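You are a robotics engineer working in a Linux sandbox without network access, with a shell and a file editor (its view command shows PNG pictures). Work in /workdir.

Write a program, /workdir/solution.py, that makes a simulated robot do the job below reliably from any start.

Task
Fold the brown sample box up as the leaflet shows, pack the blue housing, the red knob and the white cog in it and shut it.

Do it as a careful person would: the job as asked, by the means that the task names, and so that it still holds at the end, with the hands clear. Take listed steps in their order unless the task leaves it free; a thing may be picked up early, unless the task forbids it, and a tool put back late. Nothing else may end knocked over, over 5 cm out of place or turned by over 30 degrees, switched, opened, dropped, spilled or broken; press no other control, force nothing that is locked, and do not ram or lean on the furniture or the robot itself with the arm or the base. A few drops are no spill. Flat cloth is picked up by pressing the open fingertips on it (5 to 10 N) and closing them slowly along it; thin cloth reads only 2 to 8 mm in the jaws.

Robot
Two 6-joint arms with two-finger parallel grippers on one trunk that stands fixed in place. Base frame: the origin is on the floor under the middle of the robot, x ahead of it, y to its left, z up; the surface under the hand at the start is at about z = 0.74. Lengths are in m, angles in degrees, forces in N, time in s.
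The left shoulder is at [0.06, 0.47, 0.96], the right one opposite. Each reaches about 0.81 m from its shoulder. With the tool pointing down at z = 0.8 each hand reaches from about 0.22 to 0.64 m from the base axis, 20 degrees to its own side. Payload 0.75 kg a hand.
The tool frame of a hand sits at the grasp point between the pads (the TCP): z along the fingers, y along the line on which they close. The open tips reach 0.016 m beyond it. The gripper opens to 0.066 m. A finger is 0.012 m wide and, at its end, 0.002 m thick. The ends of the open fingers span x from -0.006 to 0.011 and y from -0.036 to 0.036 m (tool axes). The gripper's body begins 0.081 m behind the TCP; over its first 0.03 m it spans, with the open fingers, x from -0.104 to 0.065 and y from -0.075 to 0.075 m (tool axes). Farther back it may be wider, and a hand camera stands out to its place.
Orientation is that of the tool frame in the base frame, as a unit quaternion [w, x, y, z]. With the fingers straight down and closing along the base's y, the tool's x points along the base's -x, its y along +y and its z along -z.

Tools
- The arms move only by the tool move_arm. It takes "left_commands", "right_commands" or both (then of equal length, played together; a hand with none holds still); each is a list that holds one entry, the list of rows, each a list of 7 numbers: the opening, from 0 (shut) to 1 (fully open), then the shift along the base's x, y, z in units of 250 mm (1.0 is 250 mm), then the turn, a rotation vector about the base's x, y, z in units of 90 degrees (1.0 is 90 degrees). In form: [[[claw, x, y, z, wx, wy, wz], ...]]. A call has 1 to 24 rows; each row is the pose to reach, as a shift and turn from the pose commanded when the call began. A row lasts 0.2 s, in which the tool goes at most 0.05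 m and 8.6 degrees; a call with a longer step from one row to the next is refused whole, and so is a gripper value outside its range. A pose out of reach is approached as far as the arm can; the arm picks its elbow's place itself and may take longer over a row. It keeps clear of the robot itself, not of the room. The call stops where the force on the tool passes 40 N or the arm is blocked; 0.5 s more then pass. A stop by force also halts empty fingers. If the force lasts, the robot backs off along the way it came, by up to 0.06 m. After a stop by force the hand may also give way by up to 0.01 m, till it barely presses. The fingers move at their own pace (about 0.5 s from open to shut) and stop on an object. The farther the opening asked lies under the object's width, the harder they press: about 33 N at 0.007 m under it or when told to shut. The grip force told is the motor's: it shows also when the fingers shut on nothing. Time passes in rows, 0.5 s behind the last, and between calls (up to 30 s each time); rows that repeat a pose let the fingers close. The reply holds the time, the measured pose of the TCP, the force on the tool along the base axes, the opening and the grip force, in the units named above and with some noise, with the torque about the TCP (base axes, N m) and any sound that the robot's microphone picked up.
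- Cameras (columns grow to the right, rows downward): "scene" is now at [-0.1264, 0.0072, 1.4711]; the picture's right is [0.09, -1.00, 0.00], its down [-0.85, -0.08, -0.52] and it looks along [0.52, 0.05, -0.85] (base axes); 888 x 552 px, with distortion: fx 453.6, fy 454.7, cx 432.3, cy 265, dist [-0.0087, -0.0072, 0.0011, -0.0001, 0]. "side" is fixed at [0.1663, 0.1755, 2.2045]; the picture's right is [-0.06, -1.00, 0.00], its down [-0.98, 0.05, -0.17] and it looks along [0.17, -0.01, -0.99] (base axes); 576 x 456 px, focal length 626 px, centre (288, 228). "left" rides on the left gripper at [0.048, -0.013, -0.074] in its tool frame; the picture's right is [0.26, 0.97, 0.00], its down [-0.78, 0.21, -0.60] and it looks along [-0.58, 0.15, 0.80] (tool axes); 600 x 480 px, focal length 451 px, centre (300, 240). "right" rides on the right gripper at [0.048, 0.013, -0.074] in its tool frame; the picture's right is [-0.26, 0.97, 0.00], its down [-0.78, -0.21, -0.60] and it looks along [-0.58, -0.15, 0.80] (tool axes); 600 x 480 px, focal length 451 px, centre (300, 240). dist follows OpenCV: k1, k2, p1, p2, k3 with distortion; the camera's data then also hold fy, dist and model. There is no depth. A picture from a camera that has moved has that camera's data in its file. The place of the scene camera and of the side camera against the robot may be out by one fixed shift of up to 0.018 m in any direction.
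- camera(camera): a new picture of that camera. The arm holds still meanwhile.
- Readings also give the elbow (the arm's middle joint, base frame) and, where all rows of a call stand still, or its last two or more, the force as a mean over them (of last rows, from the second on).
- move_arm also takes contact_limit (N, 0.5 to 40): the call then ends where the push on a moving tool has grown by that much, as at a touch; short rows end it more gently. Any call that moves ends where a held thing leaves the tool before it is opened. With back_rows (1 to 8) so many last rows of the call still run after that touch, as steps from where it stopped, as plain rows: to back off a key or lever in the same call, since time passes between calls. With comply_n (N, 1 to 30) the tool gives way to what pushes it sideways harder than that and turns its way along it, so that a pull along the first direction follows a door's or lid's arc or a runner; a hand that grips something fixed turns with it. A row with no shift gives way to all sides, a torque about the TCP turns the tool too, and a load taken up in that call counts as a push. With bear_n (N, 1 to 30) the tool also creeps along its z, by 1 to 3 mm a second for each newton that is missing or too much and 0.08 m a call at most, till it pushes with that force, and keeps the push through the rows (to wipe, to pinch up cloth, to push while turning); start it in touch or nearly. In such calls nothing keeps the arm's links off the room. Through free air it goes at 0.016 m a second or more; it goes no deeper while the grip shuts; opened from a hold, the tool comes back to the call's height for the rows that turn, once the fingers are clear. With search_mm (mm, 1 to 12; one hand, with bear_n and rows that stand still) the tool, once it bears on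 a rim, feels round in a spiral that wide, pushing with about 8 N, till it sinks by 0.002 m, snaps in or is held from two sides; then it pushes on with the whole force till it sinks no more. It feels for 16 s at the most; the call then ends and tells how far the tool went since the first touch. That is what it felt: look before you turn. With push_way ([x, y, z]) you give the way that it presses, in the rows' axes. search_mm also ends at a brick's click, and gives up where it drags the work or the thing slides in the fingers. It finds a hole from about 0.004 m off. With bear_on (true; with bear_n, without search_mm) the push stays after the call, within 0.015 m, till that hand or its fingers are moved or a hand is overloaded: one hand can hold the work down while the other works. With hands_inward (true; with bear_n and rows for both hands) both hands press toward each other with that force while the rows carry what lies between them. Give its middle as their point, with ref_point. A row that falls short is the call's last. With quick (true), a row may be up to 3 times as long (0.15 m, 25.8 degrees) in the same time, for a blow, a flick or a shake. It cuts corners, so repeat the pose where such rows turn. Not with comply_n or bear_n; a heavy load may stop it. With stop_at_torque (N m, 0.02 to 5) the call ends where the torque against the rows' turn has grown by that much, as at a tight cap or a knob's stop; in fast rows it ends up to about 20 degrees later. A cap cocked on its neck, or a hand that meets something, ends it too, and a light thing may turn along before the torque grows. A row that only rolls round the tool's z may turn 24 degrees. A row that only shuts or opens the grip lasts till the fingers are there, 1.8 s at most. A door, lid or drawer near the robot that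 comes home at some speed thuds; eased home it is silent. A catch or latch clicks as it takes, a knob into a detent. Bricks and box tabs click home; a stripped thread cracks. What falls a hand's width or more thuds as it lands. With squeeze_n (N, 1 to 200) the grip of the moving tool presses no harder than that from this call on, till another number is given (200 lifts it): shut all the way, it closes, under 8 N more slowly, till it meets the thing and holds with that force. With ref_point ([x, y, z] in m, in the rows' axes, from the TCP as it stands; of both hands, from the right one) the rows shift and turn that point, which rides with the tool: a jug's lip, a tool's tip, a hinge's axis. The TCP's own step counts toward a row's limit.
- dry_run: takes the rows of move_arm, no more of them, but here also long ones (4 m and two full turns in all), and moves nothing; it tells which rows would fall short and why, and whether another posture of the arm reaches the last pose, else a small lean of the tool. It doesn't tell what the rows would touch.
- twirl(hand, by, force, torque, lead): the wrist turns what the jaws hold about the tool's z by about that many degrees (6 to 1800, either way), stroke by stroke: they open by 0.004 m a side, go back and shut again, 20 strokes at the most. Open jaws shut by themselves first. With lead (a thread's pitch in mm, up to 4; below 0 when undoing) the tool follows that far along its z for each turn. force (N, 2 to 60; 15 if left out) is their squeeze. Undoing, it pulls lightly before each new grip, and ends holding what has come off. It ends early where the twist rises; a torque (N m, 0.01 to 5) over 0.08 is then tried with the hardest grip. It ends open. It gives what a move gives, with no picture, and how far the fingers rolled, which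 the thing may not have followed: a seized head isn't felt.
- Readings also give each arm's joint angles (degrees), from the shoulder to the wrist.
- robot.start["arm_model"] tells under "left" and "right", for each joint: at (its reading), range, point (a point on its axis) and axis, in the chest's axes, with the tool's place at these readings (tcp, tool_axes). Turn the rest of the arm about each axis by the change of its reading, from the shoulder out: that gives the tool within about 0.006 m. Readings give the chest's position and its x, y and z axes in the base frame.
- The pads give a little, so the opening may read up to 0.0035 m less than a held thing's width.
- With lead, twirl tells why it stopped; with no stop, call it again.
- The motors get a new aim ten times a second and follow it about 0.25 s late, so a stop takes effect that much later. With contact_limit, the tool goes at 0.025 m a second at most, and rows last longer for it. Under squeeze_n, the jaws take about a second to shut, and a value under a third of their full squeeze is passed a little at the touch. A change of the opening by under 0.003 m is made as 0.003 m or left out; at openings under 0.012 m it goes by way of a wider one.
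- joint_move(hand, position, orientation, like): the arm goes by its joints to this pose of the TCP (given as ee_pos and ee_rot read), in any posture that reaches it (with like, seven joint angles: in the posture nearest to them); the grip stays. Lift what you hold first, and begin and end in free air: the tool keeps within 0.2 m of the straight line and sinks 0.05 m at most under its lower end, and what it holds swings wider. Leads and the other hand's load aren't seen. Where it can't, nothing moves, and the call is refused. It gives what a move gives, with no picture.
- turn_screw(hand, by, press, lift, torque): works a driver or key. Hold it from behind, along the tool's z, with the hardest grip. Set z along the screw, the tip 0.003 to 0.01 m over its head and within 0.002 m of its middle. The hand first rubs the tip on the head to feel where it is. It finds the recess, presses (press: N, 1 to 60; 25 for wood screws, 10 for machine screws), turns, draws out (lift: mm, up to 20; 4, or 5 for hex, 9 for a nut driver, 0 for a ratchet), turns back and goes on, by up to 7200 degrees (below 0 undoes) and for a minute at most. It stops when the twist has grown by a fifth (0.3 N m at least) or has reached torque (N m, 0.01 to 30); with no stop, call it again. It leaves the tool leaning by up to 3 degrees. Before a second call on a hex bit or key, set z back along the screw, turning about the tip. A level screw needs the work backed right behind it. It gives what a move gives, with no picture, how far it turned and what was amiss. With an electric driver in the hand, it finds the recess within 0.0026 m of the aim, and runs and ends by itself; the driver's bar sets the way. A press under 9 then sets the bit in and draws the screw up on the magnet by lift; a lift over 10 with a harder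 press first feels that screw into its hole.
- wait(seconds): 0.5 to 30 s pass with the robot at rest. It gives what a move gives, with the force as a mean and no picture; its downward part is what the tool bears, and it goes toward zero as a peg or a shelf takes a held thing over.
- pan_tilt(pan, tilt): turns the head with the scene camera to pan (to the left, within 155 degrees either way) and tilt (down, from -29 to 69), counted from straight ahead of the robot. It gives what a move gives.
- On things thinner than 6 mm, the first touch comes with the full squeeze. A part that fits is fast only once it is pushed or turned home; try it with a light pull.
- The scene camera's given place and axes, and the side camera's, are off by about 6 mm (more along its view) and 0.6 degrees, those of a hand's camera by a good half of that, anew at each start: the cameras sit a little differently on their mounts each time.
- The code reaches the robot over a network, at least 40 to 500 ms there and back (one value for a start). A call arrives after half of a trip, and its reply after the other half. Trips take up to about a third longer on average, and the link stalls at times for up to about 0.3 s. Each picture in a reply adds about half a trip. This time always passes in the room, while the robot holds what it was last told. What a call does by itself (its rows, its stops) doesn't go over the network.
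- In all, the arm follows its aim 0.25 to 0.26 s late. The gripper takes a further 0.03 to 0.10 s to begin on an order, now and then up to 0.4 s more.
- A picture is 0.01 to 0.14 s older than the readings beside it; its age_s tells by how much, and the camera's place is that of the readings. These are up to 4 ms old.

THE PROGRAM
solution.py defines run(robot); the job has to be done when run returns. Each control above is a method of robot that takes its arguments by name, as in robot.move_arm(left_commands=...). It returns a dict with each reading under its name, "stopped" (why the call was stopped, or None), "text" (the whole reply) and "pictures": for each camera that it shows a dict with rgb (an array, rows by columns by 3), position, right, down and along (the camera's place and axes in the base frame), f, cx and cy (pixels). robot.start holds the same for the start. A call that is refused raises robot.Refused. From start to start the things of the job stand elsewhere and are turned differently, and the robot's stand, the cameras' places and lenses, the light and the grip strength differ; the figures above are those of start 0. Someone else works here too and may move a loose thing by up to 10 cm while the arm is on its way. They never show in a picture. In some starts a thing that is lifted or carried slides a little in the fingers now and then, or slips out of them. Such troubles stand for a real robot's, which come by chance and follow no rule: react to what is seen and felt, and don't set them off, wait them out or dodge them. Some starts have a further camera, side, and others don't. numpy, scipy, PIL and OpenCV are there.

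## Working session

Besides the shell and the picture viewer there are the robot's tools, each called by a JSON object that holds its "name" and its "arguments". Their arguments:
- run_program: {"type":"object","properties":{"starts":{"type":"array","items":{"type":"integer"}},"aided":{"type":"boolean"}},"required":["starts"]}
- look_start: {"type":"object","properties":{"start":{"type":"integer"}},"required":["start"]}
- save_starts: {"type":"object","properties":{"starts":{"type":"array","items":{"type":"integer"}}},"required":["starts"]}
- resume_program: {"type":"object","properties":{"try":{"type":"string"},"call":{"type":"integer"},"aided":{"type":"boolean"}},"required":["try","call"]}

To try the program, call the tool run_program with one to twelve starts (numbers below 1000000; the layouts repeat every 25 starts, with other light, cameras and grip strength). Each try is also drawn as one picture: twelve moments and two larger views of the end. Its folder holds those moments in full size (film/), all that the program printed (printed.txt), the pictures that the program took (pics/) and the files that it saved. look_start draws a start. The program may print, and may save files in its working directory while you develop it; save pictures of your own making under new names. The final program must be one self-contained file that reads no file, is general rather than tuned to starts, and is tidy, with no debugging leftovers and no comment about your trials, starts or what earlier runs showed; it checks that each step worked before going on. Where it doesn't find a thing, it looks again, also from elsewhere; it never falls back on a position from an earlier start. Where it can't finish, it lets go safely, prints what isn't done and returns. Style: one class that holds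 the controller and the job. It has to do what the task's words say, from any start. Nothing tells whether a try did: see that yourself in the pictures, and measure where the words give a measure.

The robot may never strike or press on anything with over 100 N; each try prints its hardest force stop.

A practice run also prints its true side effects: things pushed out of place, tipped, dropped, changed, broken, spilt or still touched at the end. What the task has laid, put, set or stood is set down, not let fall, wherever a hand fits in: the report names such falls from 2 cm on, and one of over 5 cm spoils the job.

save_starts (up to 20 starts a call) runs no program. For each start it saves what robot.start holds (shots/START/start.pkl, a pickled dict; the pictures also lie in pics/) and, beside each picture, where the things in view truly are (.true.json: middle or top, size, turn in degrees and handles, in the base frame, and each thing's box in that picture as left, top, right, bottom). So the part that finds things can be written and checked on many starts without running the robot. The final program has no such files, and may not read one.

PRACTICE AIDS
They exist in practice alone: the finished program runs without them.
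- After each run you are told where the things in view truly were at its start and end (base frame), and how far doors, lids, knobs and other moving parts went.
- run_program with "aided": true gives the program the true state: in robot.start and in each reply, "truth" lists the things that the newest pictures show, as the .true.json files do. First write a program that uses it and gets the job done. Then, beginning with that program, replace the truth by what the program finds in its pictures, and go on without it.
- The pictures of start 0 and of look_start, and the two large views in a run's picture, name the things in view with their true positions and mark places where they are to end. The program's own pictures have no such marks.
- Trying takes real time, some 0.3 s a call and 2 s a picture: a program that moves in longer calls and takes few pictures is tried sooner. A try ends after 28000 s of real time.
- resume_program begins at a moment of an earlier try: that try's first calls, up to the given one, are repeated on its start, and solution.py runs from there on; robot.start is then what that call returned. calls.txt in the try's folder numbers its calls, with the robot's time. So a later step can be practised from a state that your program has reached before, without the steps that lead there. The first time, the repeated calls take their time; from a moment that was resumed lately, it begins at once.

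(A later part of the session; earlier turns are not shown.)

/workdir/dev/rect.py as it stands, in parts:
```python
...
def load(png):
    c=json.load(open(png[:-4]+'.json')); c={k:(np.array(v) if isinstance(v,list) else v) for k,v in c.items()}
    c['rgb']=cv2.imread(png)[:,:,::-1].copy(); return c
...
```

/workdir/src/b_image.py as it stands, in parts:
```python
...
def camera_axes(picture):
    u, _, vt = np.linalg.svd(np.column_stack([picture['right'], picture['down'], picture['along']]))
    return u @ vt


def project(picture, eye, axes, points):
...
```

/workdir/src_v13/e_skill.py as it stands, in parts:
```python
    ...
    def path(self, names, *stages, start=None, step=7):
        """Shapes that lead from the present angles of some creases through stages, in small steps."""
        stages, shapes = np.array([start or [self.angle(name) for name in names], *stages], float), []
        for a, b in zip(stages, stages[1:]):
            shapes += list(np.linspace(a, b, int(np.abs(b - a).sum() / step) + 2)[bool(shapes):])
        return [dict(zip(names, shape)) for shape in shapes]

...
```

{"name": "run_program", "arguments": {"starts": [13,14,15,16,17,18,19,20,21,22,23,24]}}

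```text
start 13: the program ran to its end; ended at 1681 s after 857 calls; force stops 0; side effects: none; picture: runs/090_start13/film.png
truly, at the start (base frame, m): brown sample box middle [0.358, 0.174, 0.741], turned 179.0 degrees; blue housing middle [0.56, 0.556, 0.75], turned 88.0 degrees; brown sample box inside top [0.358, 0.172, 0.743], turned 179.0 degrees; red knob middle [0.484, -0.273, 0.75], turned 177.0 degrees; white cog middle [0.416, -0.252, 0.75], turned -141.0 degrees; brown sample box front wall middle [0.36, 0.282, 0.741], turned to -0.0 degrees (shut 90.0, open 0.0); brown sample box wall top middle [0.36, 0.312, 0.741], turned to -0.0 degrees (shut 90.0, open 0.0); brown sample box inner wall middle [0.361, 0.341, 0.741], turned to -0.0 degrees (shut 90.0, open 0.0); brown sample box left front ear middle [0.478, 0.279, 0.741], turned to -0.0 degrees (shut 90.0, open 0.0); brown sample box left side middle [0.476, 0.172, 0.741], turned to -0.0 degrees (shut 90.0, open 0.0); brown sample box right front ear middle [0.242, 0.284, 0.741], turned to -0.0 degrees (shut 90.0, open 0.0); brown sample box right side middle [0.24, 0.176, 0.741], turned to -0.0 degrees (shut 90.0, open 0.0); brown sample box back wall middle [0.356, 0.066, 0.741], turned to -0.0 degrees (shut 90.0, open 0.0); brown sample box right lid wing middle [0.246, -0.039, 0.741], turned to 0.0 degrees (shut 90.0, open 0.0); brown sample box left back ear middle [0.474, 0.064, 0.741], turned to 0.0 degrees (shut 90.0, open 0.0); brown sample box lid middle [0.354, -0.037, 0.741], turned to 0.0 degrees (shut 90.0, open 0.0)
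truly, at the end (base frame, m): brown sample box middle [0.386, 0.035, 0.741], turned -180.0 degrees; blue housing middle [0.382, 0.01, 0.753], turned -57.0 degrees; brown sample box inside top [0.386, 0.034, 0.743], turned -180.0 degrees; red knob middle [0.343, 0.061, 0.753], turned -167.0 degrees; white cog middle [0.427, 0.061, 0.753], turned 166.0 degrees; spacer tube middle [0.325, -0.657, 0.828], turned -90.0 degrees; spacer tube middle [0.325, -0.717, 0.828], turned -90.0 degrees; trimmed frame middle [0.517, -0.626, 0.815], turned 179.0 degrees; peg board middle [0.325, -0.687, 0.76], turned -90.0 degrees; trimmed frame middle [0.501, -0.694, 0.815], turned -1.0 degrees; brown sample box wall top middle [0.386, 0.114, 0.795], turned to 79.0 degrees (shut 90.0, open 0.0); brown sample box right front ear middle [0.324, 0.114, 0.768], turned to 89.6 degrees (shut 90.0, open 0.0); brown sample box front wall middle [0.386, 0.117, 0.768], turned to 89.6 degrees (shut 90.0, open 0.0); brown sample box inner wall middle [0.386, 0.11, 0.77], turned to 100.1 degrees (shut 90.0, open 0.0); trimmed frame middle [0.519, -0.762, 0.815], turned -179.0 degrees; brown sample box lid flap middle [0.386, 0.105, 0.766], turned to 85.4 degrees (shut 90.0, open 0.0)
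truly, parts that move: brown sample box front wall turns from 90 (shut) to 0 (open) degrees: -0 at the start, -0 to 90.5 on the way, 89.6 at the end; brown sample box wall top turns from 90 (shut) to 0 (open) degrees: -0 at the start, -0 to 97.7 on the way, 79 at the end; brown sample box inner wall turns from 90 (shut) to 0 (open) degrees: -0 at the start, -0 to 113.8 on the way, 100.1 at the end; brown sample box left front ear turns from 90 (shut) to 0 (open) degrees: -0 at the start, -69.7 to 148.9 on the way, 89.6 at the end; brown sample box left side turns from 90 (shut) to 0 (open) degrees: -0 at the start, -0 to 158.4 on the way, 90.4 at the end; brown sample box right front ear turns from 90 (shut) to 0 (open) degrees: -0 at the start, -72.8 to 145.2 on the way, 89.6 at the end; brown sample box right side turns from 90 (shut) to 0 (open) degrees: -0 at the start, -0 to 159.2 on the way, 89.9 at the end; brown sample box back wall turns from 90 (shut) to 0 (open) degrees: -0 at the start, -1.6 to 90.4 on the way, 87.8 at the end
Trying again: the cog was not caught.
The box is folded, packed and shut.

start 14: the program ran to its end; ended at 1562 s after 818 calls; force stops 0; side effects: none; picture: runs/090_start14/film.png
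truly, at the start (base frame, m): brown sample box middle [0.478, -0.006, 0.741], turned 11.0 degrees; blue housing middle [0.434, 0.431, 0.75], turned -155.0 degrees; brown sample box inside top [0.478, -0.004, 0.743], turned 11.0 degrees; red knob middle [0.325, -0.319, 0.75], turned 49.0 degrees; white cog middle [0.516, -0.247, 0.75], turned 107.0 degrees; brown sample box left front ear middle [0.383, -0.134, 0.741], turned to -0.0 degrees (shut 90.0, open 0.0); brown sample box left side middle [0.362, -0.028, 0.741], turned to 0.0 degrees (shut 90.0, open 0.0); brown sample box left back ear middle [0.342, 0.077, 0.741], turned to 0.0 degrees (shut 90.0, open 0.0); brown sample box left lid wing middle [0.332, 0.184, 0.741], turned to 0.0 degrees (shut 90.0, open 0.0); brown sample box front wall middle [0.499, -0.112, 0.741], turned to -0.0 degrees (shut 90.0, open 0.0); brown sample box wall top middle [0.505, -0.141, 0.741], turned to -0.0 degrees (shut 90.0, open 0.0); brown sample box back wall middle [0.458, 0.101, 0.741], turned to -0.0 degrees (shut 90.0, open 0.0); brown sample box inner wall middle [0.51, -0.17, 0.741], turned to -0.0 degrees (shut 90.0, open 0.0); brown sample box lid middle [0.438, 0.202, 0.741], turned to 0.0 degrees (shut 90.0, open 0.0); brown sample box lid flap middle [0.419, 0.298, 0.741], turned to 0.0 degrees (shut 90.0, open 0.0); brown sample box right lid wing middle [0.543, 0.225, 0.741], turned to 0.0 degrees (shut 90.0, open 0.0)
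truly, at the end (base frame, m): brown sample box middle [0.379, -0.042, 0.741], turned 0.0 degrees; blue housing middle [0.376, -0.009, 0.753], turned 126.0 degrees; brown sample box inside top [0.379, -0.041, 0.743], turned 0.0 degrees; red knob middle [0.422, -0.072, 0.753], turned 67.0 degrees; white cog middle [0.338, -0.075, 0.753], turned 136.0 degrees; spacer tube middle [0.325, -0.707, 0.828], turned -90.0 degrees; trimmed frame middle [0.517, -0.676, 0.815], turned 179.0 degrees; spacer tube middle [0.325, -0.767, 0.828], turned -90.0 degrees; peg board middle [0.325, -0.737, 0.76], turned -90.0 degrees; brown sample box wall top middle [0.378, -0.121, 0.795], turned to 80.7 degrees (shut 90.0, open 0.0); trimmed frame middle [0.501, -0.744, 0.815], turned -1.0 degrees; brown sample box left front ear middle [0.316, -0.121, 0.768], turned to 89.6 degrees (shut 90.0, open 0.0); brown sample box front wall middle [0.378, -0.124, 0.768], turned to 89.5 degrees (shut 90.0, open 0.0); brown sample box inner wall middle [0.378, -0.117, 0.769], turned to 98.4 degrees (shut 90.0, open 0.0); brown sample box lid flap middle [0.378, -0.113, 0.769], turned to 86.2 degrees (shut 90.0, open 0.0); brown sample box right front ear middle [0.44, -0.121, 0.768], turned to 89.6 degrees (shut 90.0, open 0.0)
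truly, parts that move: brown sample box left front ear turns from 90 (shut) to 0 (open) degrees: -0 at the start, -69.4 to 145.9 on the way, 89.6 at the end; brown sample box left side turns from 90 (shut) to 0 (open) degrees: 0 at the start, 0 to 158.3 on the way, 90.1 at the end; brown sample box left back ear turns from 90 (shut) to 0 (open) degrees: 0 at the start, -70.1 to 148.3 on the way, 89.5 at the end; brown sample box left lid wing turns from 90 (shut) to 0 (open) degrees: 0 at the start, 0 to 162.6 on the way, 96.7 at the end; brown sample box front wall turns from 90 (shut) to 0 (open) degrees: -0 at the start, -0 to 90.5 on the way, 89.5 at the end; brown sample box wall top turns from 90 (shut) to 0 (open) degrees: -0 at the start, -0 to 97.7 on the way, 80.7 at the end; brown sample box back wall turns from 90 (shut) to 0 (open) degrees: -0 at the start, -0.7 to 90.5 on the way, 87.7 at the end; brown sample box inner wall turns from 90 (shut) to 0 (open) degrees: -0 at the start, -0 to 115 on the way, 98.4 at the end
The box is folded, packed and shut.

start 15: the program ran to its end; ended at 1552 s after 811 calls; force stops 0; side effects: none; picture: runs/090_start15/film.png
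truly, at the start (base frame, m): brown sample box middle [0.381, -0.042, 0.741], turned 40.0 degrees; blue housing middle [0.305, 0.407, 0.75], turned 180.0 degrees; brown sample box inside top [0.38, -0.041, 0.743], turned 40.0 degrees; red knob middle [0.354, -0.315, 0.75], turned 87.0 degrees; white cog middle [0.529, -0.239, 0.75], turned 67.0 degrees; brown sample box back wall middle [0.312, 0.041, 0.741], turned to -0.0 degrees (shut 90.0, open 0.0); brown sample box right back ear middle [0.404, 0.116, 0.741], turned to 0.0 degrees (shut 90.0, open 0.0); brown sample box right lid wing middle [0.327, 0.192, 0.741], turned to 0.0 degrees (shut 90.0, open 0.0); brown sample box lid middle [0.247, 0.121, 0.741], turned to -0.0 degrees (shut 90.0, open 0.0); brown sample box right side middle [0.472, 0.033, 0.741], turned to -0.0 degrees (shut 90.0, open 0.0); brown sample box left back ear middle [0.222, -0.034, 0.741], turned to 0.0 degrees (shut 90.0, open 0.0); brown sample box left lid wing middle [0.162, 0.055, 0.741], turned to 0.0 degrees (shut 90.0, open 0.0); brown sample box lid flap middle [0.184, 0.197, 0.741], turned to 0.0 degrees (shut 90.0, open 0.0); brown sample box left front ear middle [0.359, -0.2, 0.741], turned to -0.0 degrees (shut 90.0, open 0.0); brown sample box left side middle [0.29, -0.117, 0.741], turned to 0.0 degrees (shut 90.0, open 0.0); brown sample box front wall middle [0.45, -0.126, 0.741], turned to -0.0 degrees (shut 90.0, open 0.0)
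truly, at the end (base frame, m): brown sample box middle [0.383, -0.036, 0.741], turned -2.0 degrees; blue housing middle [0.385, -0.005, 0.753], turned 123.0 degrees; brown sample box inside top [0.383, -0.034, 0.743], turned -2.0 degrees; red knob middle [0.421, -0.067, 0.753], turned 107.0 degrees; white cog middle [0.339, -0.062, 0.753], turned 98.0 degrees; spacer tube middle [0.275, -0.707, 0.828], turned -90.0 degrees; trimmed frame middle [0.467, -0.676, 0.815], turned 179.0 degrees; spacer tube middle [0.275, -0.767, 0.828], turned -90.0 degrees; trimmed frame middle [0.451, -0.744, 0.815], turned -1.0 degrees; peg board middle [0.275, -0.737, 0.76], turned -90.0 degrees; brown sample box wall top middle [0.38, -0.114, 0.795], turned to 89.7 degrees (shut 90.0, open 0.0); brown sample box left front ear middle [0.318, -0.113, 0.768], turned to 89.6 degrees (shut 90.0, open 0.0); brown sample box front wall middle [0.38, -0.118, 0.768], turned to 89.5 degrees (shut 90.0, open 0.0); brown sample box inner wall middle [0.381, -0.111, 0.768], turned to 89.6 degrees (shut 90.0, open 0.0); brown sample box lid flap middle [0.381, -0.106, 0.768], turned to 86.0 degrees (shut 90.0, open 0.0); brown sample box right front ear middle [0.442, -0.116, 0.767], turned to 89.6 degrees (shut 90.0, open 0.0)
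truly, parts that move: brown sample box back wall turns from 90 (shut) to 0 (open) degrees: -0 at the start, -0.9 to 90.5 on the way, 87.8 at the end; brown sample box right back ear turns from 90 (shut) to 0 (open) degrees: 0 at the start, -73.5 to 149.6 on the way, 89.5 at the end; brown sample box right lid wing turns from 90 (shut) to 0 (open) degrees: 0 at the start, 0 to 172 on the way, 102.2 at the end; brown sample box lid turns from 90 (shut) to 0 (open) degrees: -0 at the start, -0.6 to 93.8 on the way, 93.8 at the end; brown sample box right side turns from 90 (shut) to 0 (open) degrees: -0 at the start, -0 to 159.4 on the way, 91.4 at the end; brown sample box left back ear turns from 90 (shut) to 0 (open) degrees: 0 at the start, -71.4 to 150.5 on the way, 89.6 at the end; brown sample box left lid wing turns from 90 (shut) to 0 (open) degrees: 0 at the start, 0 to 167.9 on the way, 99.6 at the end; brown sample box lid flap turns from 90 (shut) to 0 (open) degrees: 0 at the start, 0 to 112 on the way, 86 at the end
The box is folded, packed and shut.

start 16: the program ran to its end; ended at 1542 s after 835 calls; force stops 0; side effects: none; picture: runs/090_start16/film.png
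truly, at the start (base frame, m): brown sample box middle [0.47, -0.036, 0.741], turned 12.0 degrees; blue housing middle [0.312, 0.344, 0.75], turned 58.0 degrees; brown sample box inside top [0.469, -0.034, 0.743], turned 12.0 degrees; red knob middle [0.477, -0.356, 0.75], turned 1.0 degrees; white cog middle [0.453, -0.294, 0.75], turned -6.0 degrees; brown sample box left back ear middle [0.332, 0.045, 0.741], turned to 0.0 degrees (shut 90.0, open 0.0); brown sample box left lid wing middle [0.321, 0.152, 0.741], turned to 0.0 degrees (shut 90.0, open 0.0); brown sample box left front ear middle [0.376, -0.165, 0.741], turned to -0.0 degrees (shut 90.0, open 0.0); brown sample box left side middle [0.354, -0.06, 0.741], turned to 0.0 degrees (shut 90.0, open 0.0); brown sample box back wall middle [0.448, 0.07, 0.741], turned to -0.0 degrees (shut 90.0, open 0.0); brown sample box inner wall middle [0.503, -0.2, 0.741], turned to -0.0 degrees (shut 90.0, open 0.0); brown sample box wall top middle [0.497, -0.171, 0.741], turned to -0.0 degrees (shut 90.0, open 0.0); brown sample box lid middle [0.427, 0.171, 0.741], turned to 0.0 degrees (shut 90.0, open 0.0); brown sample box front wall middle [0.491, -0.142, 0.741], turned to -0.0 degrees (shut 90.0, open 0.0); brown sample box lid flap middle [0.407, 0.267, 0.741], turned to 0.0 degrees (shut 90.0, open 0.0); brown sample box right lid wing middle [0.531, 0.196, 0.741], turned to 0.0 degrees (shut 90.0, open 0.0)
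truly, at the end (base frame, m): brown sample box middle [0.386, -0.042, 0.741], turned -2.0 degrees; blue housing middle [0.388, -0.005, 0.753], turned -54.0 degrees; brown sample box inside top [0.386, -0.041, 0.743], turned -2.0 degrees; white cog middle [0.343, -0.069, 0.753], turned 26.0 degrees; spacer tube middle [0.325, -0.757, 0.828], turned -90.0 degrees; brown sample box wall top middle [0.383, -0.121, 0.795], turned to 78.1 degrees (shut 90.0, open 0.0); trimmed frame middle [0.517, -0.726, 0.815], turned 179.0 degrees; brown sample box left front ear middle [0.321, -0.118, 0.768], turned to 89.6 degrees (shut 90.0, open 0.0); brown sample box front wall middle [0.383, -0.124, 0.768], turned to 89.6 degrees (shut 90.0, open 0.0); spacer tube middle [0.325, -0.817, 0.828], turned -90.0 degrees; brown sample box inner wall middle [0.383, -0.117, 0.77], turned to 100.9 degrees (shut 90.0, open 0.0); brown sample box lid flap middle [0.384, -0.113, 0.768], turned to 88.3 degrees (shut 90.0, open 0.0); brown sample box right front ear middle [0.445, -0.123, 0.768], turned to 89.6 degrees (shut 90.0, open 0.0); peg board middle [0.325, -0.787, 0.76], turned -90.0 degrees; trimmed frame middle [0.501, -0.794, 0.815], turned -1.0 degrees
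truly, parts that move: brown sample box left back ear turns from 90 (shut) to 0 (open) degrees: 0 at the start, -72.3 to 147.2 on the way, 89.6 at the end; brown sample box left lid wing turns from 90 (shut) to 0 (open) degrees: 0 at the start, 0 to 168.8 on the way, 100 at the end; brown sample box left front ear turns from 90 (shut) to 0 (open) degrees: -0 at the start, -72.4 to 144.9 on the way, 89.6 at the end; brown sample box left side turns from 90 (shut) to 0 (open) degrees: 0 at the start, 0 to 159 on the way, 89.4 at the end; brown sample box back wall turns from 90 (shut) to 0 (open) degrees: -0 at the start, -0.7 to 90.5 on the way, 89.8 at the end; brown sample box inner wall turns from 90 (shut) to 0 (open) degrees: -0 at the start, -0 to 117.7 on the way, 100.9 at the end; brown sample box wall top turns from 90 (shut) to 0 (open) degrees: -0 at the start, -0 to 97.8 on the way, 78.1 at the end; brown sample box lid turns from 90 (shut) to 0 (open) degrees: 0 at the start, -0.8 to 91.9 on the way, 91.9 at the end
The box is folded, packed and shut.

start 17: the program ran to its end; ended at 1449 s after 794 calls; force stops 0; side effects: none; picture: runs/090_start17/film.png
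truly, at the start (base frame, m): brown sample box middle [0.448, -0.024, 0.741], turned -11.0 degrees; blue housing middle [0.523, 0.387, 0.75], turned -111.0 degrees; brown sample box inside top [0.449, -0.022, 0.743], turned -11.0 degrees; red knob middle [0.383, -0.279, 0.75], turned 3.0 degrees; white cog middle [0.589, -0.227, 0.75], turned 6.0 degrees; brown sample box left back ear middle [0.353, 0.104, 0.741], turned to 0.0 degrees (shut 90.0, open 0.0); brown sample box left front ear middle [0.312, -0.107, 0.741], turned to -0.0 degrees (shut 90.0, open 0.0); brown sample box left lid wing middle [0.384, 0.207, 0.741], turned to 0.0 degrees (shut 90.0, open 0.0); brown sample box wall top middle [0.421, -0.159, 0.741], turned to -0.0 degrees (shut 90.0, open 0.0); brown sample box inner wall middle [0.416, -0.188, 0.741], turned to -0.0 degrees (shut 90.0, open 0.0); brown sample box front wall middle [0.427, -0.13, 0.741], turned to -0.0 degrees (shut 90.0, open 0.0); brown sample box left side middle [0.332, -0.001, 0.741], turned to 0.0 degrees (shut 90.0, open 0.0); brown sample box back wall middle [0.469, 0.082, 0.741], turned to -0.0 degrees (shut 90.0, open 0.0); brown sample box lid middle [0.489, 0.183, 0.741], turned to 0.0 degrees (shut 90.0, open 0.0); brown sample box right front ear middle [0.543, -0.152, 0.741], turned to -0.0 degrees (shut 90.0, open 0.0); brown sample box lid flap middle [0.508, 0.28, 0.741], turned to 0.0 degrees (shut 90.0, open 0.0)
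truly, at the end (base frame, m): brown sample box middle [0.386, -0.031, 0.741], turned -1.0 degrees; blue housing middle [0.388, 0.004, 0.753], turned 125.0 degrees; brown sample box inside top [0.386, -0.029, 0.743], turned -1.0 degrees; red knob middle [0.426, -0.06, 0.753], turned 21.0 degrees; white cog middle [0.343, -0.059, 0.753], turned 78.0 degrees; spacer tube middle [0.325, -0.757, 0.828], turned -90.0 degrees; trimmed frame middle [0.517, -0.726, 0.815], turned 179.0 degrees; brown sample box wall top middle [0.385, -0.109, 0.795], turned to 81.1 degrees (shut 90.0, open 0.0); brown sample box left front ear middle [0.323, -0.108, 0.768], turned to 89.6 degrees (shut 90.0, open 0.0); spacer tube middle [0.325, -0.817, 0.828], turned -90.0 degrees; brown sample box front wall middle [0.385, -0.112, 0.768], turned to 89.5 degrees (shut 90.0, open 0.0); brown sample box inner wall middle [0.385, -0.105, 0.769], turned to 98.1 degrees (shut 90.0, open 0.0); brown sample box lid flap middle [0.385, -0.101, 0.768], turned to 85.9 degrees (shut 90.0, open 0.0); peg board middle [0.325, -0.787, 0.76], turned -90.0 degrees; brown sample box right front ear middle [0.448, -0.11, 0.768], turned to 89.6 degrees (shut 90.0, open 0.0); trimmed frame middle [0.501, -0.794, 0.815], turned -1.0 degrees
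truly, parts that move: brown sample box left back ear turns from 90 (shut) to 0 (open) degrees: 0 at the start, -73 to 148 on the way, 89.5 at the end; brown sample box left front ear turns from 90 (shut) to 0 (open) degrees: -0 at the start, -73 to 147.2 on the way, 89.6 at the end; brown sample box left lid wing turns from 90 (shut) to 0 (open) degrees: 0 at the start, 0 to 170.9 on the way, 101.3 at the end; brown sample box wall top turns from 90 (shut) to 0 (open) degrees: -0 at the start, -0 to 97.7 on the way, 81.1 at the end; brown sample box inner wall turns from 90 (shut) to 0 (open) degrees: -0 at the start, -1.1 to 111 on the way, 98.1 at the end; brown sample box front wall turns from 90 (shut) to 0 (open) degrees: -0 at the start, -0 to 90.5 on the way, 89.5 at the end; brown sample box left side turns from 90 (shut) to 0 (open) degrees: 0 at the start, 0 to 159.3 on the way, 89.8 at the end; brown sample box back wall turns from 90 (shut) to 0 (open) degrees: -0 at the start, -0.6 to 90.5 on the way, 87.8 at the end
The box is folded, packed and shut.

start 18: the program ran to its end; ended at 1738 s after 882 calls; force stops 0; side effects: none; picture: runs/090_start18/film.png
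truly, at the start (base frame, m): brown sample box middle [0.382, 0.101, 0.741], turned -174.0 degrees; blue housing middle [0.315, 0.39, 0.75], turned 71.0 degrees; brown sample box inside top [0.382, 0.099, 0.743], turned -174.0 degrees; red knob middle [0.509, -0.3, 0.75], turned -53.0 degrees; white cog middle [0.341, -0.319, 0.75], turned -7.0 degrees; brown sample box front wall middle [0.37, 0.208, 0.741], turned to -0.0 degrees (shut 90.0, open 0.0); brown sample box right side middle [0.264, 0.089, 0.741], turned to 0.0 degrees (shut 90.0, open 0.0); brown sample box right front ear middle [0.253, 0.196, 0.741], turned to -0.0 degrees (shut 90.0, open 0.0); brown sample box right lid wing middle [0.297, -0.124, 0.741], turned to 0.0 degrees (shut 90.0, open 0.0); brown sample box wall top middle [0.367, 0.238, 0.741], turned to -0.0 degrees (shut 90.0, open 0.0); brown sample box lid middle [0.403, -0.109, 0.741], turned to 0.0 degrees (shut 90.0, open 0.0); brown sample box inner wall middle [0.364, 0.267, 0.741], turned to -0.0 degrees (shut 90.0, open 0.0); brown sample box lid flap middle [0.413, -0.207, 0.741], turned to 0.0 degrees (shut 90.0, open 0.0); brown sample box right back ear middle [0.275, -0.018, 0.741], turned to 0.0 degrees (shut 90.0, open 0.0); brown sample box back wall middle [0.393, -0.007, 0.741], turned to -0.0 degrees (shut 90.0, open 0.0); brown sample box left side middle [0.499, 0.113, 0.741], turned to 0.0 degrees (shut 90.0, open 0.0)
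truly, at the end (base frame, m): brown sample box middle [0.381, 0.038, 0.741], turned -180.0 degrees; blue housing middle [0.382, 0.007, 0.753], turned -56.0 degrees; brown sample box inside top [0.381, 0.036, 0.743], turned -180.0 degrees; red knob middle [0.34, 0.064, 0.753], turned -54.0 degrees; white cog middle [0.422, 0.062, 0.753], turned -74.0 degrees; trimmed frame middle [0.417, -0.726, 0.815], turned 179.0 degrees; spacer tube middle [0.225, -0.757, 0.828], turned -90.0 degrees; trimmed frame middle [0.401, -0.794, 0.815], turned -1.0 degrees; brown sample box wall top middle [0.38, 0.116, 0.795], turned to 79.4 degrees (shut 90.0, open 0.0); brown sample box right front ear middle [0.318, 0.116, 0.768], turned to 89.6 degrees (shut 90.0, open 0.0); brown sample box front wall middle [0.38, 0.119, 0.768], turned to 89.6 degrees (shut 90.0, open 0.0); brown sample box inner wall middle [0.38, 0.112, 0.77], turned to 99.7 degrees (shut 90.0, open 0.0); spacer tube middle [0.225, -0.817, 0.828], turned -90.0 degrees; brown sample box lid flap middle [0.38, 0.108, 0.767], turned to 85.5 degrees (shut 90.0, open 0.0); brown sample box left front ear middle [0.442, 0.116, 0.768], turned to 89.6 degrees (shut 90.0, open 0.0); peg board middle [0.225, -0.787, 0.76], turned -90.0 degrees
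truly, parts that move: brown sample box front wall turns from 90 (shut) to 0 (open) degrees: -0 at the start, -0 to 90.5 on the way, 89.6 at the end; brown sample box right side turns from 90 (shut) to 0 (open) degrees: 0 at the start, 0 to 158.7 on the way, 90.1 at the end; brown sample box right front ear turns from 90 (shut) to 0 (open) degrees: -0 at the start, -71.3 to 146.8 on the way, 89.6 at the end; brown sample box right lid wing turns from 90 (shut) to 0 (open) degrees: 0 at the start, 0 to 166.1 on the way, 98.6 at the end; brown sample box wall top turns from 90 (shut) to 0 (open) degrees: -0 at the start, -0 to 97.5 on the way, 79.4 at the end; brown sample box lid turns from 90 (shut) to 0 (open) degrees: 0 at the start, -0.4 to 94.3 on the way, 94.3 at the end; brown sample box inner wall turns from 90 (shut) to 0 (open) degrees: -0 at the start, -0.1 to 113.5 on the way, 99.7 at the end; brown sample box lid flap turns from 90 (shut) to 0 (open) degrees: 0 at the start, -0.1 to 116 on the way, 85.5 at the end
Trying again: the cog is not where it was seen.
The box is folded, packed and shut.

start 19: the program ran to its end; ended at 1960 s after 865 calls; force stops 0; side effects: none; picture: runs/090_start19/film.png
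truly, at the start (base frame, m): brown sample box middle [0.391, -0.083, 0.741], turned -17.0 degrees; blue housing middle [0.377, 0.322, 0.75], turned -4.0 degrees; brown sample box inside top [0.391, -0.081, 0.743], turned -17.0 degrees; red knob middle [0.578, -0.236, 0.75], turned -135.0 degrees; white cog middle [0.367, -0.367, 0.75], turned 52.0 degrees; brown sample box inner wall middle [0.34, -0.242, 0.741], turned to -0.0 degrees (shut 90.0, open 0.0); brown sample box wall top middle [0.349, -0.214, 0.741], turned to -0.0 degrees (shut 90.0, open 0.0); brown sample box front wall middle [0.358, -0.186, 0.741], turned to -0.0 degrees (shut 90.0, open 0.0); brown sample box right front ear middle [0.471, -0.22, 0.741], turned to -0.0 degrees (shut 90.0, open 0.0); brown sample box left back ear middle [0.31, 0.055, 0.741], turned to 0.0 degrees (shut 90.0, open 0.0); brown sample box left lid wing middle [0.352, 0.154, 0.741], turned to 0.0 degrees (shut 90.0, open 0.0); brown sample box back wall middle [0.423, 0.021, 0.741], turned to -0.0 degrees (shut 90.0, open 0.0); brown sample box lid middle [0.454, 0.119, 0.741], turned to 0.0 degrees (shut 90.0, open 0.0); brown sample box right side middle [0.503, -0.118, 0.741], turned to 0.0 degrees (shut 90.0, open 0.0); brown sample box left front ear middle [0.246, -0.15, 0.741], turned to -0.0 degrees (shut 90.0, open 0.0); brown sample box left side middle [0.278, -0.047, 0.741], turned to 0.0 degrees (shut 90.0, open 0.0)
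truly, at the end (base frame, m): brown sample box middle [0.381, -0.048, 0.741], turned -1.0 degrees; blue housing middle [0.382, -0.01, 0.753], turned -56.0 degrees; brown sample box inside top [0.381, -0.046, 0.743], turned -1.0 degrees; red knob middle [0.428, -0.073, 0.753], turned -112.0 degrees; white cog middle [0.342, -0.075, 0.753], turned 88.0 degrees; spacer tube middle [0.325, -0.757, 0.828], turned -90.0 degrees; brown sample box wall top middle [0.38, -0.126, 0.795], turned to 80.2 degrees (shut 90.0, open 0.0); brown sample box left front ear middle [0.317, -0.125, 0.768], turned to 89.6 degrees (shut 90.0, open 0.0); trimmed frame middle [0.517, -0.726, 0.815], turned 179.0 degrees; brown sample box front wall middle [0.379, -0.13, 0.768], turned to 89.6 degrees (shut 90.0, open 0.0); spacer tube middle [0.325, -0.817, 0.828], turned -90.0 degrees; brown sample box inner wall middle [0.38, -0.123, 0.77], turned to 98.9 degrees (shut 90.0, open 0.0); brown sample box lid flap middle [0.38, -0.118, 0.766], turned to 86.1 degrees (shut 90.0, open 0.0); brown sample box right front ear middle [0.441, -0.128, 0.768], turned to 89.6 degrees (shut 90.0, open 0.0); peg board middle [0.325, -0.787, 0.76], turned -90.0 degrees; trimmed frame middle [0.501, -0.794, 0.815], turned -1.0 degrees
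truly, parts that move: brown sample box inner wall turns from 90 (shut) to 0 (open) degrees: -0 at the start, -1.1 to 112.9 on the way, 98.9 at the end; brown sample box wall top turns from 90 (shut) to 0 (open) degrees: -0 at the start, -0 to 97.6 on the way, 80.2 at the end; brown sample box front wall turns from 90 (shut) to 0 (open) degrees: -0 at the start, -0 to 90.5 on the way, 89.6 at the end; brown sample box right front ear turns from 90 (shut) to 0 (open) degrees: -0 at the start, -74.2 to 149 on the way, 89.6 at the end; brown sample box left back ear turns from 90 (shut) to 0 (open) degrees: 0 at the start, -74.8 to 148.8 on the way, 89.5 at the end; brown sample box left lid wing turns from 90 (shut) to 0 (open) degrees: 0 at the start, 0 to 166.6 on the way, 99.3 at the end; brown sample box back wall turns from 90 (shut) to 0 (open) degrees: -0 at the start, -1 to 90.5 on the way, 88.6 at the end; brown sample box lid turns from 90 (shut) to 0 (open) degrees: 0 at the start, -0.7 to 93.9 on the way, 93.9 at the end
The box is folded, packed and shut.

start 20: the program ran to its end; ended at 1985 s after 901 calls; force stops 0; side effects: none; picture: runs/090_start20/film.png
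truly, at the start (base frame, m): brown sample box middle [0.48, -0.023, 0.741], turned 16.0 degrees; blue housing middle [0.329, 0.396, 0.75], turned -133.0 degrees; brown sample box inside top [0.479, -0.022, 0.743], turned 16.0 degrees; red knob middle [0.3, -0.205, 0.75], turned 56.0 degrees; white cog middle [0.553, -0.277, 0.75], turned 41.0 degrees; brown sample box left lid wing middle [0.317, 0.154, 0.741], turned to 0.0 degrees (shut 90.0, open 0.0); brown sample box left back ear middle [0.337, 0.048, 0.741], turned to 0.0 degrees (shut 90.0, open 0.0); brown sample box lid middle [0.422, 0.18, 0.741], turned to 0.0 degrees (shut 90.0, open 0.0); brown sample box back wall middle [0.45, 0.081, 0.741], turned to -0.0 degrees (shut 90.0, open 0.0); brown sample box lid flap middle [0.395, 0.275, 0.741], turned to 0.0 degrees (shut 90.0, open 0.0); brown sample box left side middle [0.366, -0.056, 0.741], turned to 0.0 degrees (shut 90.0, open 0.0); brown sample box left front ear middle [0.396, -0.159, 0.741], turned to -0.0 degrees (shut 90.0, open 0.0); brown sample box right lid wing middle [0.524, 0.213, 0.741], turned to 0.0 degrees (shut 90.0, open 0.0); brown sample box right back ear middle [0.564, 0.113, 0.741], turned to 0.0 degrees (shut 90.0, open 0.0); brown sample box front wall middle [0.509, -0.127, 0.741], turned to -0.0 degrees (shut 90.0, open 0.0); brown sample box wall top middle [0.517, -0.156, 0.741], turned to -0.0 degrees (shut 90.0, open 0.0)
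truly, at the end (base frame, m): brown sample box middle [0.383, -0.039, 0.741], turned 0.0 degrees; blue housing middle [0.384, -0.008, 0.753], turned 124.0 degrees; brown sample box inside top [0.383, -0.038, 0.743], turned 0.0 degrees; red knob middle [0.421, -0.073, 0.753], turned 66.0 degrees; white cog middle [0.34, -0.074, 0.753], turned 73.0 degrees; spacer tube middle [0.325, -0.707, 0.828], turned -90.0 degrees; trimmed frame middle [0.517, -0.676, 0.815], turned 179.0 degrees; spacer tube middle [0.325, -0.767, 0.828], turned -90.0 degrees; peg board middle [0.325, -0.737, 0.76], turned -90.0 degrees; trimmed frame middle [0.501, -0.744, 0.815], turned -1.0 degrees; brown sample box wall top middle [0.383, -0.118, 0.795], turned to 82.2 degrees (shut 90.0, open 0.0); brown sample box left front ear middle [0.321, -0.118, 0.768], turned to 89.6 degrees (shut 90.0, open 0.0); brown sample box front wall middle [0.383, -0.121, 0.768], turned to 89.5 degrees (shut 90.0, open 0.0); brown sample box inner wall middle [0.383, -0.114, 0.769], turned to 96.9 degrees (shut 90.0, open 0.0); brown sample box lid flap middle [0.383, -0.11, 0.766], turned to 85.1 degrees (shut 90.0, open 0.0); brown sample box right front ear middle [0.444, -0.118, 0.767], turned to 89.6 degrees (shut 90.0, open 0.0)
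truly, parts that move: brown sample box left lid wing turns from 90 (shut) to 0 (open) degrees: 0 at the start, 0 to 161.7 on the way, 96 at the end; brown sample box left back ear turns from 90 (shut) to 0 (open) degrees: 0 at the start, -69.5 to 149.7 on the way, 89.5 at the end; brown sample box lid turns from 90 (shut) to 0 (open) degrees: 0 at the start, -0.6 to 94.7 on the way, 94.7 at the end; brown sample box back wall turns from 90 (shut) to 0 (open) degrees: -0 at the start, -0.7 to 90.5 on the way, 87.8 at the end; brown sample box lid flap turns from 90 (shut) to 0 (open) degrees: 0 at the start, 0 to 111.1 on the way, 85.1 at the end; brown sample box left side turns from 90 (shut) to 0 (open) degrees: 0 at the start, 0 to 158.1 on the way, 89.9 at the end; brown sample box left front ear turns from 90 (shut) to 0 (open) degrees: -0 at the start, -69.5 to 145.7 on the way, 89.6 at the end; brown sample box right lid wing turns from 90 (shut) to 0 (open) degrees: 0 at the start, 0 to 172 on the way, 102.2 at the end
Trying again: the knob was not caught.
The box is folded, packed and shut.

start 21: the program ran to its end; ended at 1684 s after 860 calls; force stops 1, the hardest at 40 N; side effects: none; picture: runs/090_start21/film.png
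truly, at the start (base frame, m): brown sample box middle [0.451, 0.107, 0.741], turned 171.0 degrees; blue housing middle [0.307, 0.434, 0.75], turned 59.0 degrees; brown sample box inside top [0.451, 0.106, 0.743], turned 171.0 degrees; red knob middle [0.482, -0.332, 0.75], turned 170.0 degrees; white cog middle [0.29, -0.31, 0.75], turned -74.0 degrees; brown sample box right lid wing middle [0.313, -0.089, 0.741], turned to 0.0 degrees (shut 90.0, open 0.0); brown sample box lid middle [0.42, -0.101, 0.741], turned to 0.0 degrees (shut 90.0, open 0.0); brown sample box lid flap middle [0.405, -0.199, 0.741], turned to 0.0 degrees (shut 90.0, open 0.0); brown sample box right back ear middle [0.319, 0.019, 0.741], turned to 0.0 degrees (shut 90.0, open 0.0); brown sample box right side middle [0.335, 0.125, 0.741], turned to 0.0 degrees (shut 90.0, open 0.0); brown sample box back wall middle [0.435, 0.0, 0.741], turned to -0.0 degrees (shut 90.0, open 0.0); brown sample box right front ear middle [0.351, 0.231, 0.741], turned to -0.0 degrees (shut 90.0, open 0.0); brown sample box left lid wing middle [0.526, -0.121, 0.741], turned to 0.0 degrees (shut 90.0, open 0.0); brown sample box front wall middle [0.468, 0.215, 0.741], turned to -0.0 degrees (shut 90.0, open 0.0); brown sample box wall top middle [0.472, 0.244, 0.741], turned to -0.0 degrees (shut 90.0, open 0.0); brown sample box left back ear middle [0.552, -0.016, 0.741], turned to 0.0 degrees (shut 90.0, open 0.0)
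truly, at the end (base frame, m): brown sample box middle [0.388, 0.045, 0.741], turned -180.0 degrees; blue housing middle [0.389, 0.015, 0.753], turned -56.0 degrees; brown sample box inside top [0.388, 0.043, 0.743], turned -180.0 degrees; red knob middle [0.345, 0.071, 0.753], turned -176.0 degrees; white cog middle [0.431, 0.073, 0.753], turned -111.0 degrees; spacer tube middle [0.275, -0.757, 0.828], turned -90.0 degrees; trimmed frame middle [0.467, -0.726, 0.815], turned 179.0 degrees; brown sample box wall top middle [0.387, 0.123, 0.795], turned to 79.7 degrees (shut 90.0, open 0.0); brown sample box right front ear middle [0.325, 0.123, 0.768], turned to 89.6 degrees (shut 90.0, open 0.0); brown sample box front wall middle [0.387, 0.127, 0.768], turned to 89.6 degrees (shut 90.0, open 0.0); brown sample box inner wall middle [0.387, 0.12, 0.77], turned to 99.4 degrees (shut 90.0, open 0.0); spacer tube middle [0.275, -0.817, 0.828], turned -90.0 degrees; brown sample box lid flap middle [0.387, 0.115, 0.768], turned to 85.8 degrees (shut 90.0, open 0.0); trimmed frame middle [0.451, -0.794, 0.815], turned -1.0 degrees; brown sample box left front ear middle [0.449, 0.124, 0.768], turned to 89.6 degrees (shut 90.0, open 0.0); peg board middle [0.275, -0.787, 0.76], turned -90.0 degrees
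truly, parts that move: brown sample box right lid wing turns from 90 (shut) to 0 (open) degrees: 0 at the start, 0 to 166.4 on the way, 98.8 at the end; brown sample box lid turns from 90 (shut) to 0 (open) degrees: 0 at the start, -0.7 to 94.1 on the way, 94.1 at the end; brown sample box lid flap turns from 90 (shut) to 0 (open) degrees: 0 at the start, 0 to 116.6 on the way, 85.8 at the end; brown sample box right back ear turns from 90 (shut) to 0 (open) degrees: 0 at the start, -71.8 to 147.4 on the way, 89.5 at the end; brown sample box right side turns from 90 (shut) to 0 (open) degrees: 0 at the start, 0 to 158.9 on the way, 90.1 at the end; brown sample box back wall turns from 90 (shut) to 0 (open) degrees: -0 at the start, -0.5 to 90.5 on the way, 87.8 at the end; brown sample box right front ear turns from 90 (shut) to 0 (open) degrees: -0 at the start, -71.9 to 145.1 on the way, 89.6 at the end; brown sample box left lid wing turns from 90 (shut) to 0 (open) degrees: 0 at the start, 0 to 172 on the way, 98.7 at the end
Trying again: the left hand was stopped in row 1 (right hand): the force on the tool passed its limit at 40 N (the readings are from after the stop); the commanded pose is now the measured one.
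The box is folded, packed and shut.

start 22: the program ran to its end; ended at 1623 s after 832 calls; force stops 0; side effects: none; picture: runs/090_start22/film.png
truly, at the start (base frame, m): brown sample box middle [0.371, 0.129, 0.741], turned -171.0 degrees; blue housing middle [0.353, 0.422, 0.75], turned 39.0 degrees; brown sample box inside top [0.371, 0.128, 0.743], turned -171.0 degrees; red knob middle [0.354, -0.331, 0.75], turned -3.0 degrees; white cog middle [0.547, -0.343, 0.75], turned 72.0 degrees; brown sample box right side middle [0.254, 0.111, 0.741], turned to 0.0 degrees (shut 90.0, open 0.0); brown sample box front wall middle [0.354, 0.236, 0.741], turned to -0.0 degrees (shut 90.0, open 0.0); brown sample box right front ear middle [0.238, 0.217, 0.741], turned to -0.0 degrees (shut 90.0, open 0.0); brown sample box back wall middle [0.388, 0.022, 0.741], turned to -0.0 degrees (shut 90.0, open 0.0); brown sample box wall top middle [0.349, 0.266, 0.741], turned to -0.0 degrees (shut 90.0, open 0.0); brown sample box right back ear middle [0.272, 0.005, 0.741], turned to 0.0 degrees (shut 90.0, open 0.0); brown sample box inner wall middle [0.345, 0.295, 0.741], turned to -0.0 degrees (shut 90.0, open 0.0); brown sample box left side middle [0.488, 0.148, 0.741], turned to 0.0 degrees (shut 90.0, open 0.0); brown sample box left front ear middle [0.471, 0.254, 0.741], turned to -0.0 degrees (shut 90.0, open 0.0); brown sample box left back ear middle [0.505, 0.042, 0.741], turned to 0.0 degrees (shut 90.0, open 0.0); brown sample box right lid wing middle [0.299, -0.1, 0.741], turned to 0.0 degrees (shut 90.0, open 0.0)
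truly, at the end (base frame, m): brown sample box middle [0.376, 0.041, 0.741], turned -180.0 degrees; blue housing middle [0.376, 0.014, 0.753], turned -55.0 degrees; brown sample box inside top [0.376, 0.039, 0.743], turned -180.0 degrees; red knob middle [0.332, 0.068, 0.753], turned -8.0 degrees; white cog middle [0.42, 0.068, 0.753], turned 51.0 degrees; trimmed frame middle [0.417, -0.726, 0.815], turned 179.0 degrees; spacer tube middle [0.225, -0.757, 0.828], turned -90.0 degrees; trimmed frame middle [0.401, -0.794, 0.815], turned -1.0 degrees; brown sample box wall top middle [0.376, 0.119, 0.795], turned to 81.1 degrees (shut 90.0, open 0.0); brown sample box right front ear middle [0.314, 0.119, 0.768], turned to 89.6 degrees (shut 90.0, open 0.0); brown sample box front wall middle [0.376, 0.123, 0.768], turned to 89.5 degrees (shut 90.0, open 0.0); brown sample box inner wall middle [0.376, 0.116, 0.769], turned to 98.0 degrees (shut 90.0, open 0.0); brown sample box lid flap middle [0.376, 0.111, 0.769], turned to 86.1 degrees (shut 90.0, open 0.0); brown sample box left front ear middle [0.438, 0.12, 0.768], turned to 89.6 degrees (shut 90.0, open 0.0); peg board middle [0.225, -0.787, 0.76], turned -90.0 degrees
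truly, parts that move: brown sample box right side turns from 90 (shut) to 0 (open) degrees: 0 at the start, 0 to 158.5 on the way, 90 at the end; brown sample box front wall turns from 90 (shut) to 0 (open) degrees: -0 at the start, -0 to 90.5 on the way, 89.5 at the end; brown sample box right front ear turns from 90 (shut) to 0 (open) degrees: -0 at the start, -70.5 to 146.1 on the way, 89.6 at the end; brown sample box back wall turns from 90 (shut) to 0 (open) degrees: -0 at the start, -0.7 to 90.5 on the way, 87.7 at the end; brown sample box wall top turns from 90 (shut) to 0 (open) degrees: -0 at the start, -0 to 98.1 on the way, 81.1 at the end; brown sample box right back ear turns from 90 (shut) to 0 (open) degrees: 0 at the start, -70.5 to 150.6 on the way, 89.5 at the end; brown sample box inner wall turns from 90 (shut) to 0 (open) degrees: -0 at the start, -1.4 to 110.2 on the way, 98 at the end; brown sample box left side turns from 90 (shut) to 0 (open) degrees: 0 at the start, 0 to 158.8 on the way, 90.1 at the end
The box is folded, packed and shut.

start 23: the program ran to its end; ended at 1538 s after 840 calls; force stops 1, the hardest at 40 N; side effects: none; picture: runs/090_start23/film.png
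truly, at the start (base frame, m): brown sample box middle [0.459, -0.042, 0.741], turned 11.0 degrees; blue housing middle [0.679, 0.237, 0.75], turned 144.0 degrees; brown sample box inside top [0.458, -0.04, 0.743], turned 11.0 degrees; red knob middle [0.533, -0.308, 0.75], turned 175.0 degrees; white cog middle [0.367, -0.223, 0.75], turned 138.0 degrees; brown sample box left front ear middle [0.363, -0.17, 0.741], turned to -0.0 degrees (shut 90.0, open 0.0); brown sample box inner wall middle [0.49, -0.207, 0.741], turned to -0.0 degrees (shut 90.0, open 0.0); brown sample box wall top middle [0.484, -0.178, 0.741], turned to -0.0 degrees (shut 90.0, open 0.0); brown sample box front wall middle [0.479, -0.148, 0.741], turned to -0.0 degrees (shut 90.0, open 0.0); brown sample box left side middle [0.342, -0.064, 0.741], turned to 0.0 degrees (shut 90.0, open 0.0); brown sample box left back ear middle [0.322, 0.042, 0.741], turned to 0.0 degrees (shut 90.0, open 0.0); brown sample box left lid wing middle [0.313, 0.149, 0.741], turned to 0.0 degrees (shut 90.0, open 0.0); brown sample box right front ear middle [0.595, -0.125, 0.741], turned to -0.0 degrees (shut 90.0, open 0.0); brown sample box back wall middle [0.438, 0.064, 0.741], turned to -0.0 degrees (shut 90.0, open 0.0); brown sample box lid middle [0.419, 0.166, 0.741], turned to 0.0 degrees (shut 90.0, open 0.0); brown sample box right side middle [0.575, -0.02, 0.741], turned to 0.0 degrees (shut 90.0, open 0.0)
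truly, at the end (base frame, m): brown sample box middle [0.411, -0.042, 0.741], turned -2.0 degrees; blue housing middle [0.41, -0.011, 0.753], turned 106.0 degrees; brown sample box inside top [0.411, -0.04, 0.743], turned -2.0 degrees; red knob middle [0.451, -0.07, 0.753], turned -166.0 degrees; white cog middle [0.367, -0.067, 0.753], turned 154.0 degrees; spacer tube middle [0.375, -0.757, 0.828], turned -90.0 degrees; brown sample box wall top middle [0.408, -0.12, 0.795], turned to 84.1 degrees (shut 90.0, open 0.0); spacer tube middle [0.375, -0.817, 0.828], turned -90.0 degrees; brown sample box left front ear middle [0.346, -0.117, 0.768], turned to 89.6 degrees (shut 90.0, open 0.0); brown sample box front wall middle [0.408, -0.123, 0.768], turned to 89.5 degrees (shut 90.0, open 0.0); trimmed frame middle [0.567, -0.726, 0.815], turned 179.0 degrees; brown sample box inner wall middle [0.408, -0.116, 0.769], turned to 95.1 degrees (shut 90.0, open 0.0); peg board middle [0.375, -0.787, 0.76], turned -90.0 degrees; brown sample box lid flap middle [0.409, -0.112, 0.767], turned to 86.9 degrees (shut 90.0, open 0.0); brown sample box right front ear middle [0.47, -0.122, 0.768], turned to 89.6 degrees (shut 90.0, open 0.0); trimmed frame middle [0.551, -0.794, 0.815], turned -1.0 degrees
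truly, parts that move: brown sample box left front ear turns from 90 (shut) to 0 (open) degrees: -0 at the start, -75.2 to 146.9 on the way, 89.6 at the end; brown sample box inner wall turns from 90 (shut) to 0 (open) degrees: -0 at the start, -0 to 112.3 on the way, 95.1 at the end; brown sample box wall top turns from 90 (shut) to 0 (open) degrees: -0 at the start, -0 to 97.4 on the way, 84.1 at the end; brown sample box front wall turns from 90 (shut) to 0 (open) degrees: -0 at the start, -0 to 90.5 on the way, 89.5 at the end; brown sample box left side turns from 90 (shut) to 0 (open) degrees: 0 at the start, 0 to 159.9 on the way, 89.5 at the end; brown sample box left back ear turns from 90 (shut) to 0 (open) degrees: 0 at the start, -75.2 to 149.2 on the way, 89.5 at the end; brown sample box left lid wing turns from 90 (shut) to 0 (open) degrees: 0 at the start, 0 to 158.2 on the way, 93.8 at the end; brown sample box right front ear turns from 90 (shut) to 0 (open) degrees: -0 at the start, -43 to 149.8 on the way, 89.6 at the end
Trying again: the right hand was stopped in row 1 (left hand): the force on the tool passed its limit at 40 N (the readings are from after the stop); the commanded pose is now the measured one.
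The box is folded, packed and shut.

start 24: the program ran to its end; ended at 1961 s after 893 calls; force stops 0; side effects: none; picture: runs/090_start24/film.png
truly, at the start (base frame, m): brown sample box middle [0.352, 0.043, 0.741], turned 9.0 degrees; blue housing middle [0.388, 0.45, 0.75], turned -131.0 degrees; brown sample box inside top [0.352, 0.045, 0.743], turned 9.0 degrees; red knob middle [0.265, -0.226, 0.75], turned 149.0 degrees; white cog middle [0.381, -0.238, 0.75], turned 141.0 degrees; brown sample box back wall middle [0.335, 0.15, 0.741], turned to -0.0 degrees (shut 90.0, open 0.0); brown sample box left back ear middle [0.218, 0.131, 0.741], turned to 0.0 degrees (shut 90.0, open 0.0); brown sample box lid middle [0.318, 0.252, 0.741], turned to 0.0 degrees (shut 90.0, open 0.0); brown sample box right back ear middle [0.451, 0.168, 0.741], turned to 0.0 degrees (shut 90.0, open 0.0); brown sample box left side middle [0.235, 0.024, 0.741], turned to 0.0 degrees (shut 90.0, open 0.0); brown sample box left lid wing middle [0.212, 0.238, 0.741], turned to 0.0 degrees (shut 90.0, open 0.0); brown sample box right side middle [0.469, 0.062, 0.741], turned to 0.0 degrees (shut 90.0, open 0.0); brown sample box right lid wing middle [0.424, 0.272, 0.741], turned to 0.0 degrees (shut 90.0, open 0.0); brown sample box inner wall middle [0.378, -0.122, 0.741], turned to -0.0 degrees (shut 90.0, open 0.0); brown sample box wall top middle [0.374, -0.093, 0.741], turned to -0.0 degrees (shut 90.0, open 0.0); brown sample box left front ear middle [0.252, -0.082, 0.741], turned to -0.0 degrees (shut 90.0, open 0.0)
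truly, at the end (base frame, m): brown sample box middle [0.384, -0.036, 0.741], turned -2.0 degrees; blue housing middle [0.381, -0.004, 0.753], turned 125.0 degrees; brown sample box inside top [0.384, -0.034, 0.743], turned -2.0 degrees; red knob middle [0.424, -0.066, 0.753], turned 148.0 degrees; spacer tube middle [0.275, -0.707, 0.828], turned -90.0 degrees; trimmed frame middle [0.467, -0.676, 0.815], turned 179.0 degrees; spacer tube middle [0.275, -0.767, 0.828], turned -90.0 degrees; trimmed frame middle [0.451, -0.744, 0.815], turned -1.0 degrees; peg board middle [0.275, -0.737, 0.76], turned -90.0 degrees; brown sample box wall top middle [0.382, -0.114, 0.795], turned to 79.2 degrees (shut 90.0, open 0.0); brown sample box left front ear middle [0.32, -0.113, 0.768], turned to 89.6 degrees (shut 90.0, open 0.0); brown sample box front wall middle [0.382, -0.118, 0.768], turned to 89.6 degrees (shut 90.0, open 0.0); brown sample box inner wall middle [0.382, -0.111, 0.77], turned to 99.9 degrees (shut 90.0, open 0.0); brown sample box lid flap middle [0.383, -0.106, 0.768], turned to 85.9 degrees (shut 90.0, open 0.0); brown sample box right front ear middle [0.444, -0.116, 0.767], turned to 89.6 degrees (shut 90.0, open 0.0); trimmed frame middle [0.469, -0.812, 0.815], turned -179.0 degrees
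truly, parts that move: brown sample box back wall turns from 90 (shut) to 0 (open) degrees: -0 at the start, -1.1 to 90.5 on the way, 87.8 at the end; brown sample box left back ear turns from 90 (shut) to 0 (open) degrees: 0 at the start, -69.9 to 147.2 on the way, 89.5 at the end; brown sample box lid turns from 90 (shut) to 0 (open) degrees: 0 at the start, -0.5 to 93.9 on the way, 93.9 at the end; brown sample box right back ear turns from 90 (shut) to 0 (open) degrees: 0 at the start, -69.6 to 148.2 on the way, 89.5 at the end; brown sample box left side turns from 90 (shut) to 0 (open) degrees: 0 at the start, 0 to 158.3 on the way, 89.6 at the end; brown sample box left lid wing turns from 90 (shut) to 0 (open) degrees: 0 at the start, 0 to 163 on the way, 97.2 at the end; brown sample box right side turns from 90 (shut) to 0 (open) degrees: 0 at the start, 0 to 159 on the way, 91.1 at the end; brown sample box right lid wing turns from 90 (shut) to 0 (open) degrees: 0 at the start, 0 to 169.3 on the way, 100.6 at the end
The box is folded, packed and shut.
```

```bash
cd /workdir && cat > dev/t_fin.py <<'E'
import glob,cv2,json,sys,os,numpy as np
sys.path.insert(0,'/workdir'); import solution as S
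rows=[]
for d in sorted(glob.glob('runs/'+sys.argv[1]+'*')):
    fs=sorted(glob.glob(d+'/pics/*.png'),key=lambda f:int(os.path.basename(f).split('_')[0]))
    last=max(i for i,f in enumerate(fs) if 'scene' not in f)
    pre=[f for f in fs[:last] if 'scene' in f][-1]; t=[]
    for f in pre,fs[-1]:
        p=json.load(open(f[:-4]+'.json')); c=S.project(p,np.array(p['position']),S.camera_axes(p),np.array([[.39,0,.78]]))[0].astype(int)
        im=cv2.resize(cv2.imread(f)[c[1]-70:c[1]+70,c[0]-95:c[0]+95],None,fx=1.4,fy=1.4,interpolation=cv2.INTER_CUBIC)
        cv2.putText(im,d[-2:],(3,18),0,.6,(0,255,255),2); t.append(im)
    rows.append(np.hstack(t))
cv2.imwrite('v/final_ends.png',np.vstack([np.hstack(rows[i:i+3]) for i in range(0,len(rows),3)]))
E
python3 dev/t_fin.py 090; ls runs/090_start21; head -3 runs/090_start21/calls.txt | cut -c1-200; grep -il -E "thud|crack" runs/090*/*.txt; for s in 21 23; do grep -n -B2 -i "force" runs/090_start$s/calls.txt | cut -c1-160 | head -6; done
```

```text
calls.txt
film
film.png
pics
printed.txt
solution.py
1 1.2 s pan_tilt
2 5.0 s move_arm
3 5.9 s joint_move
```

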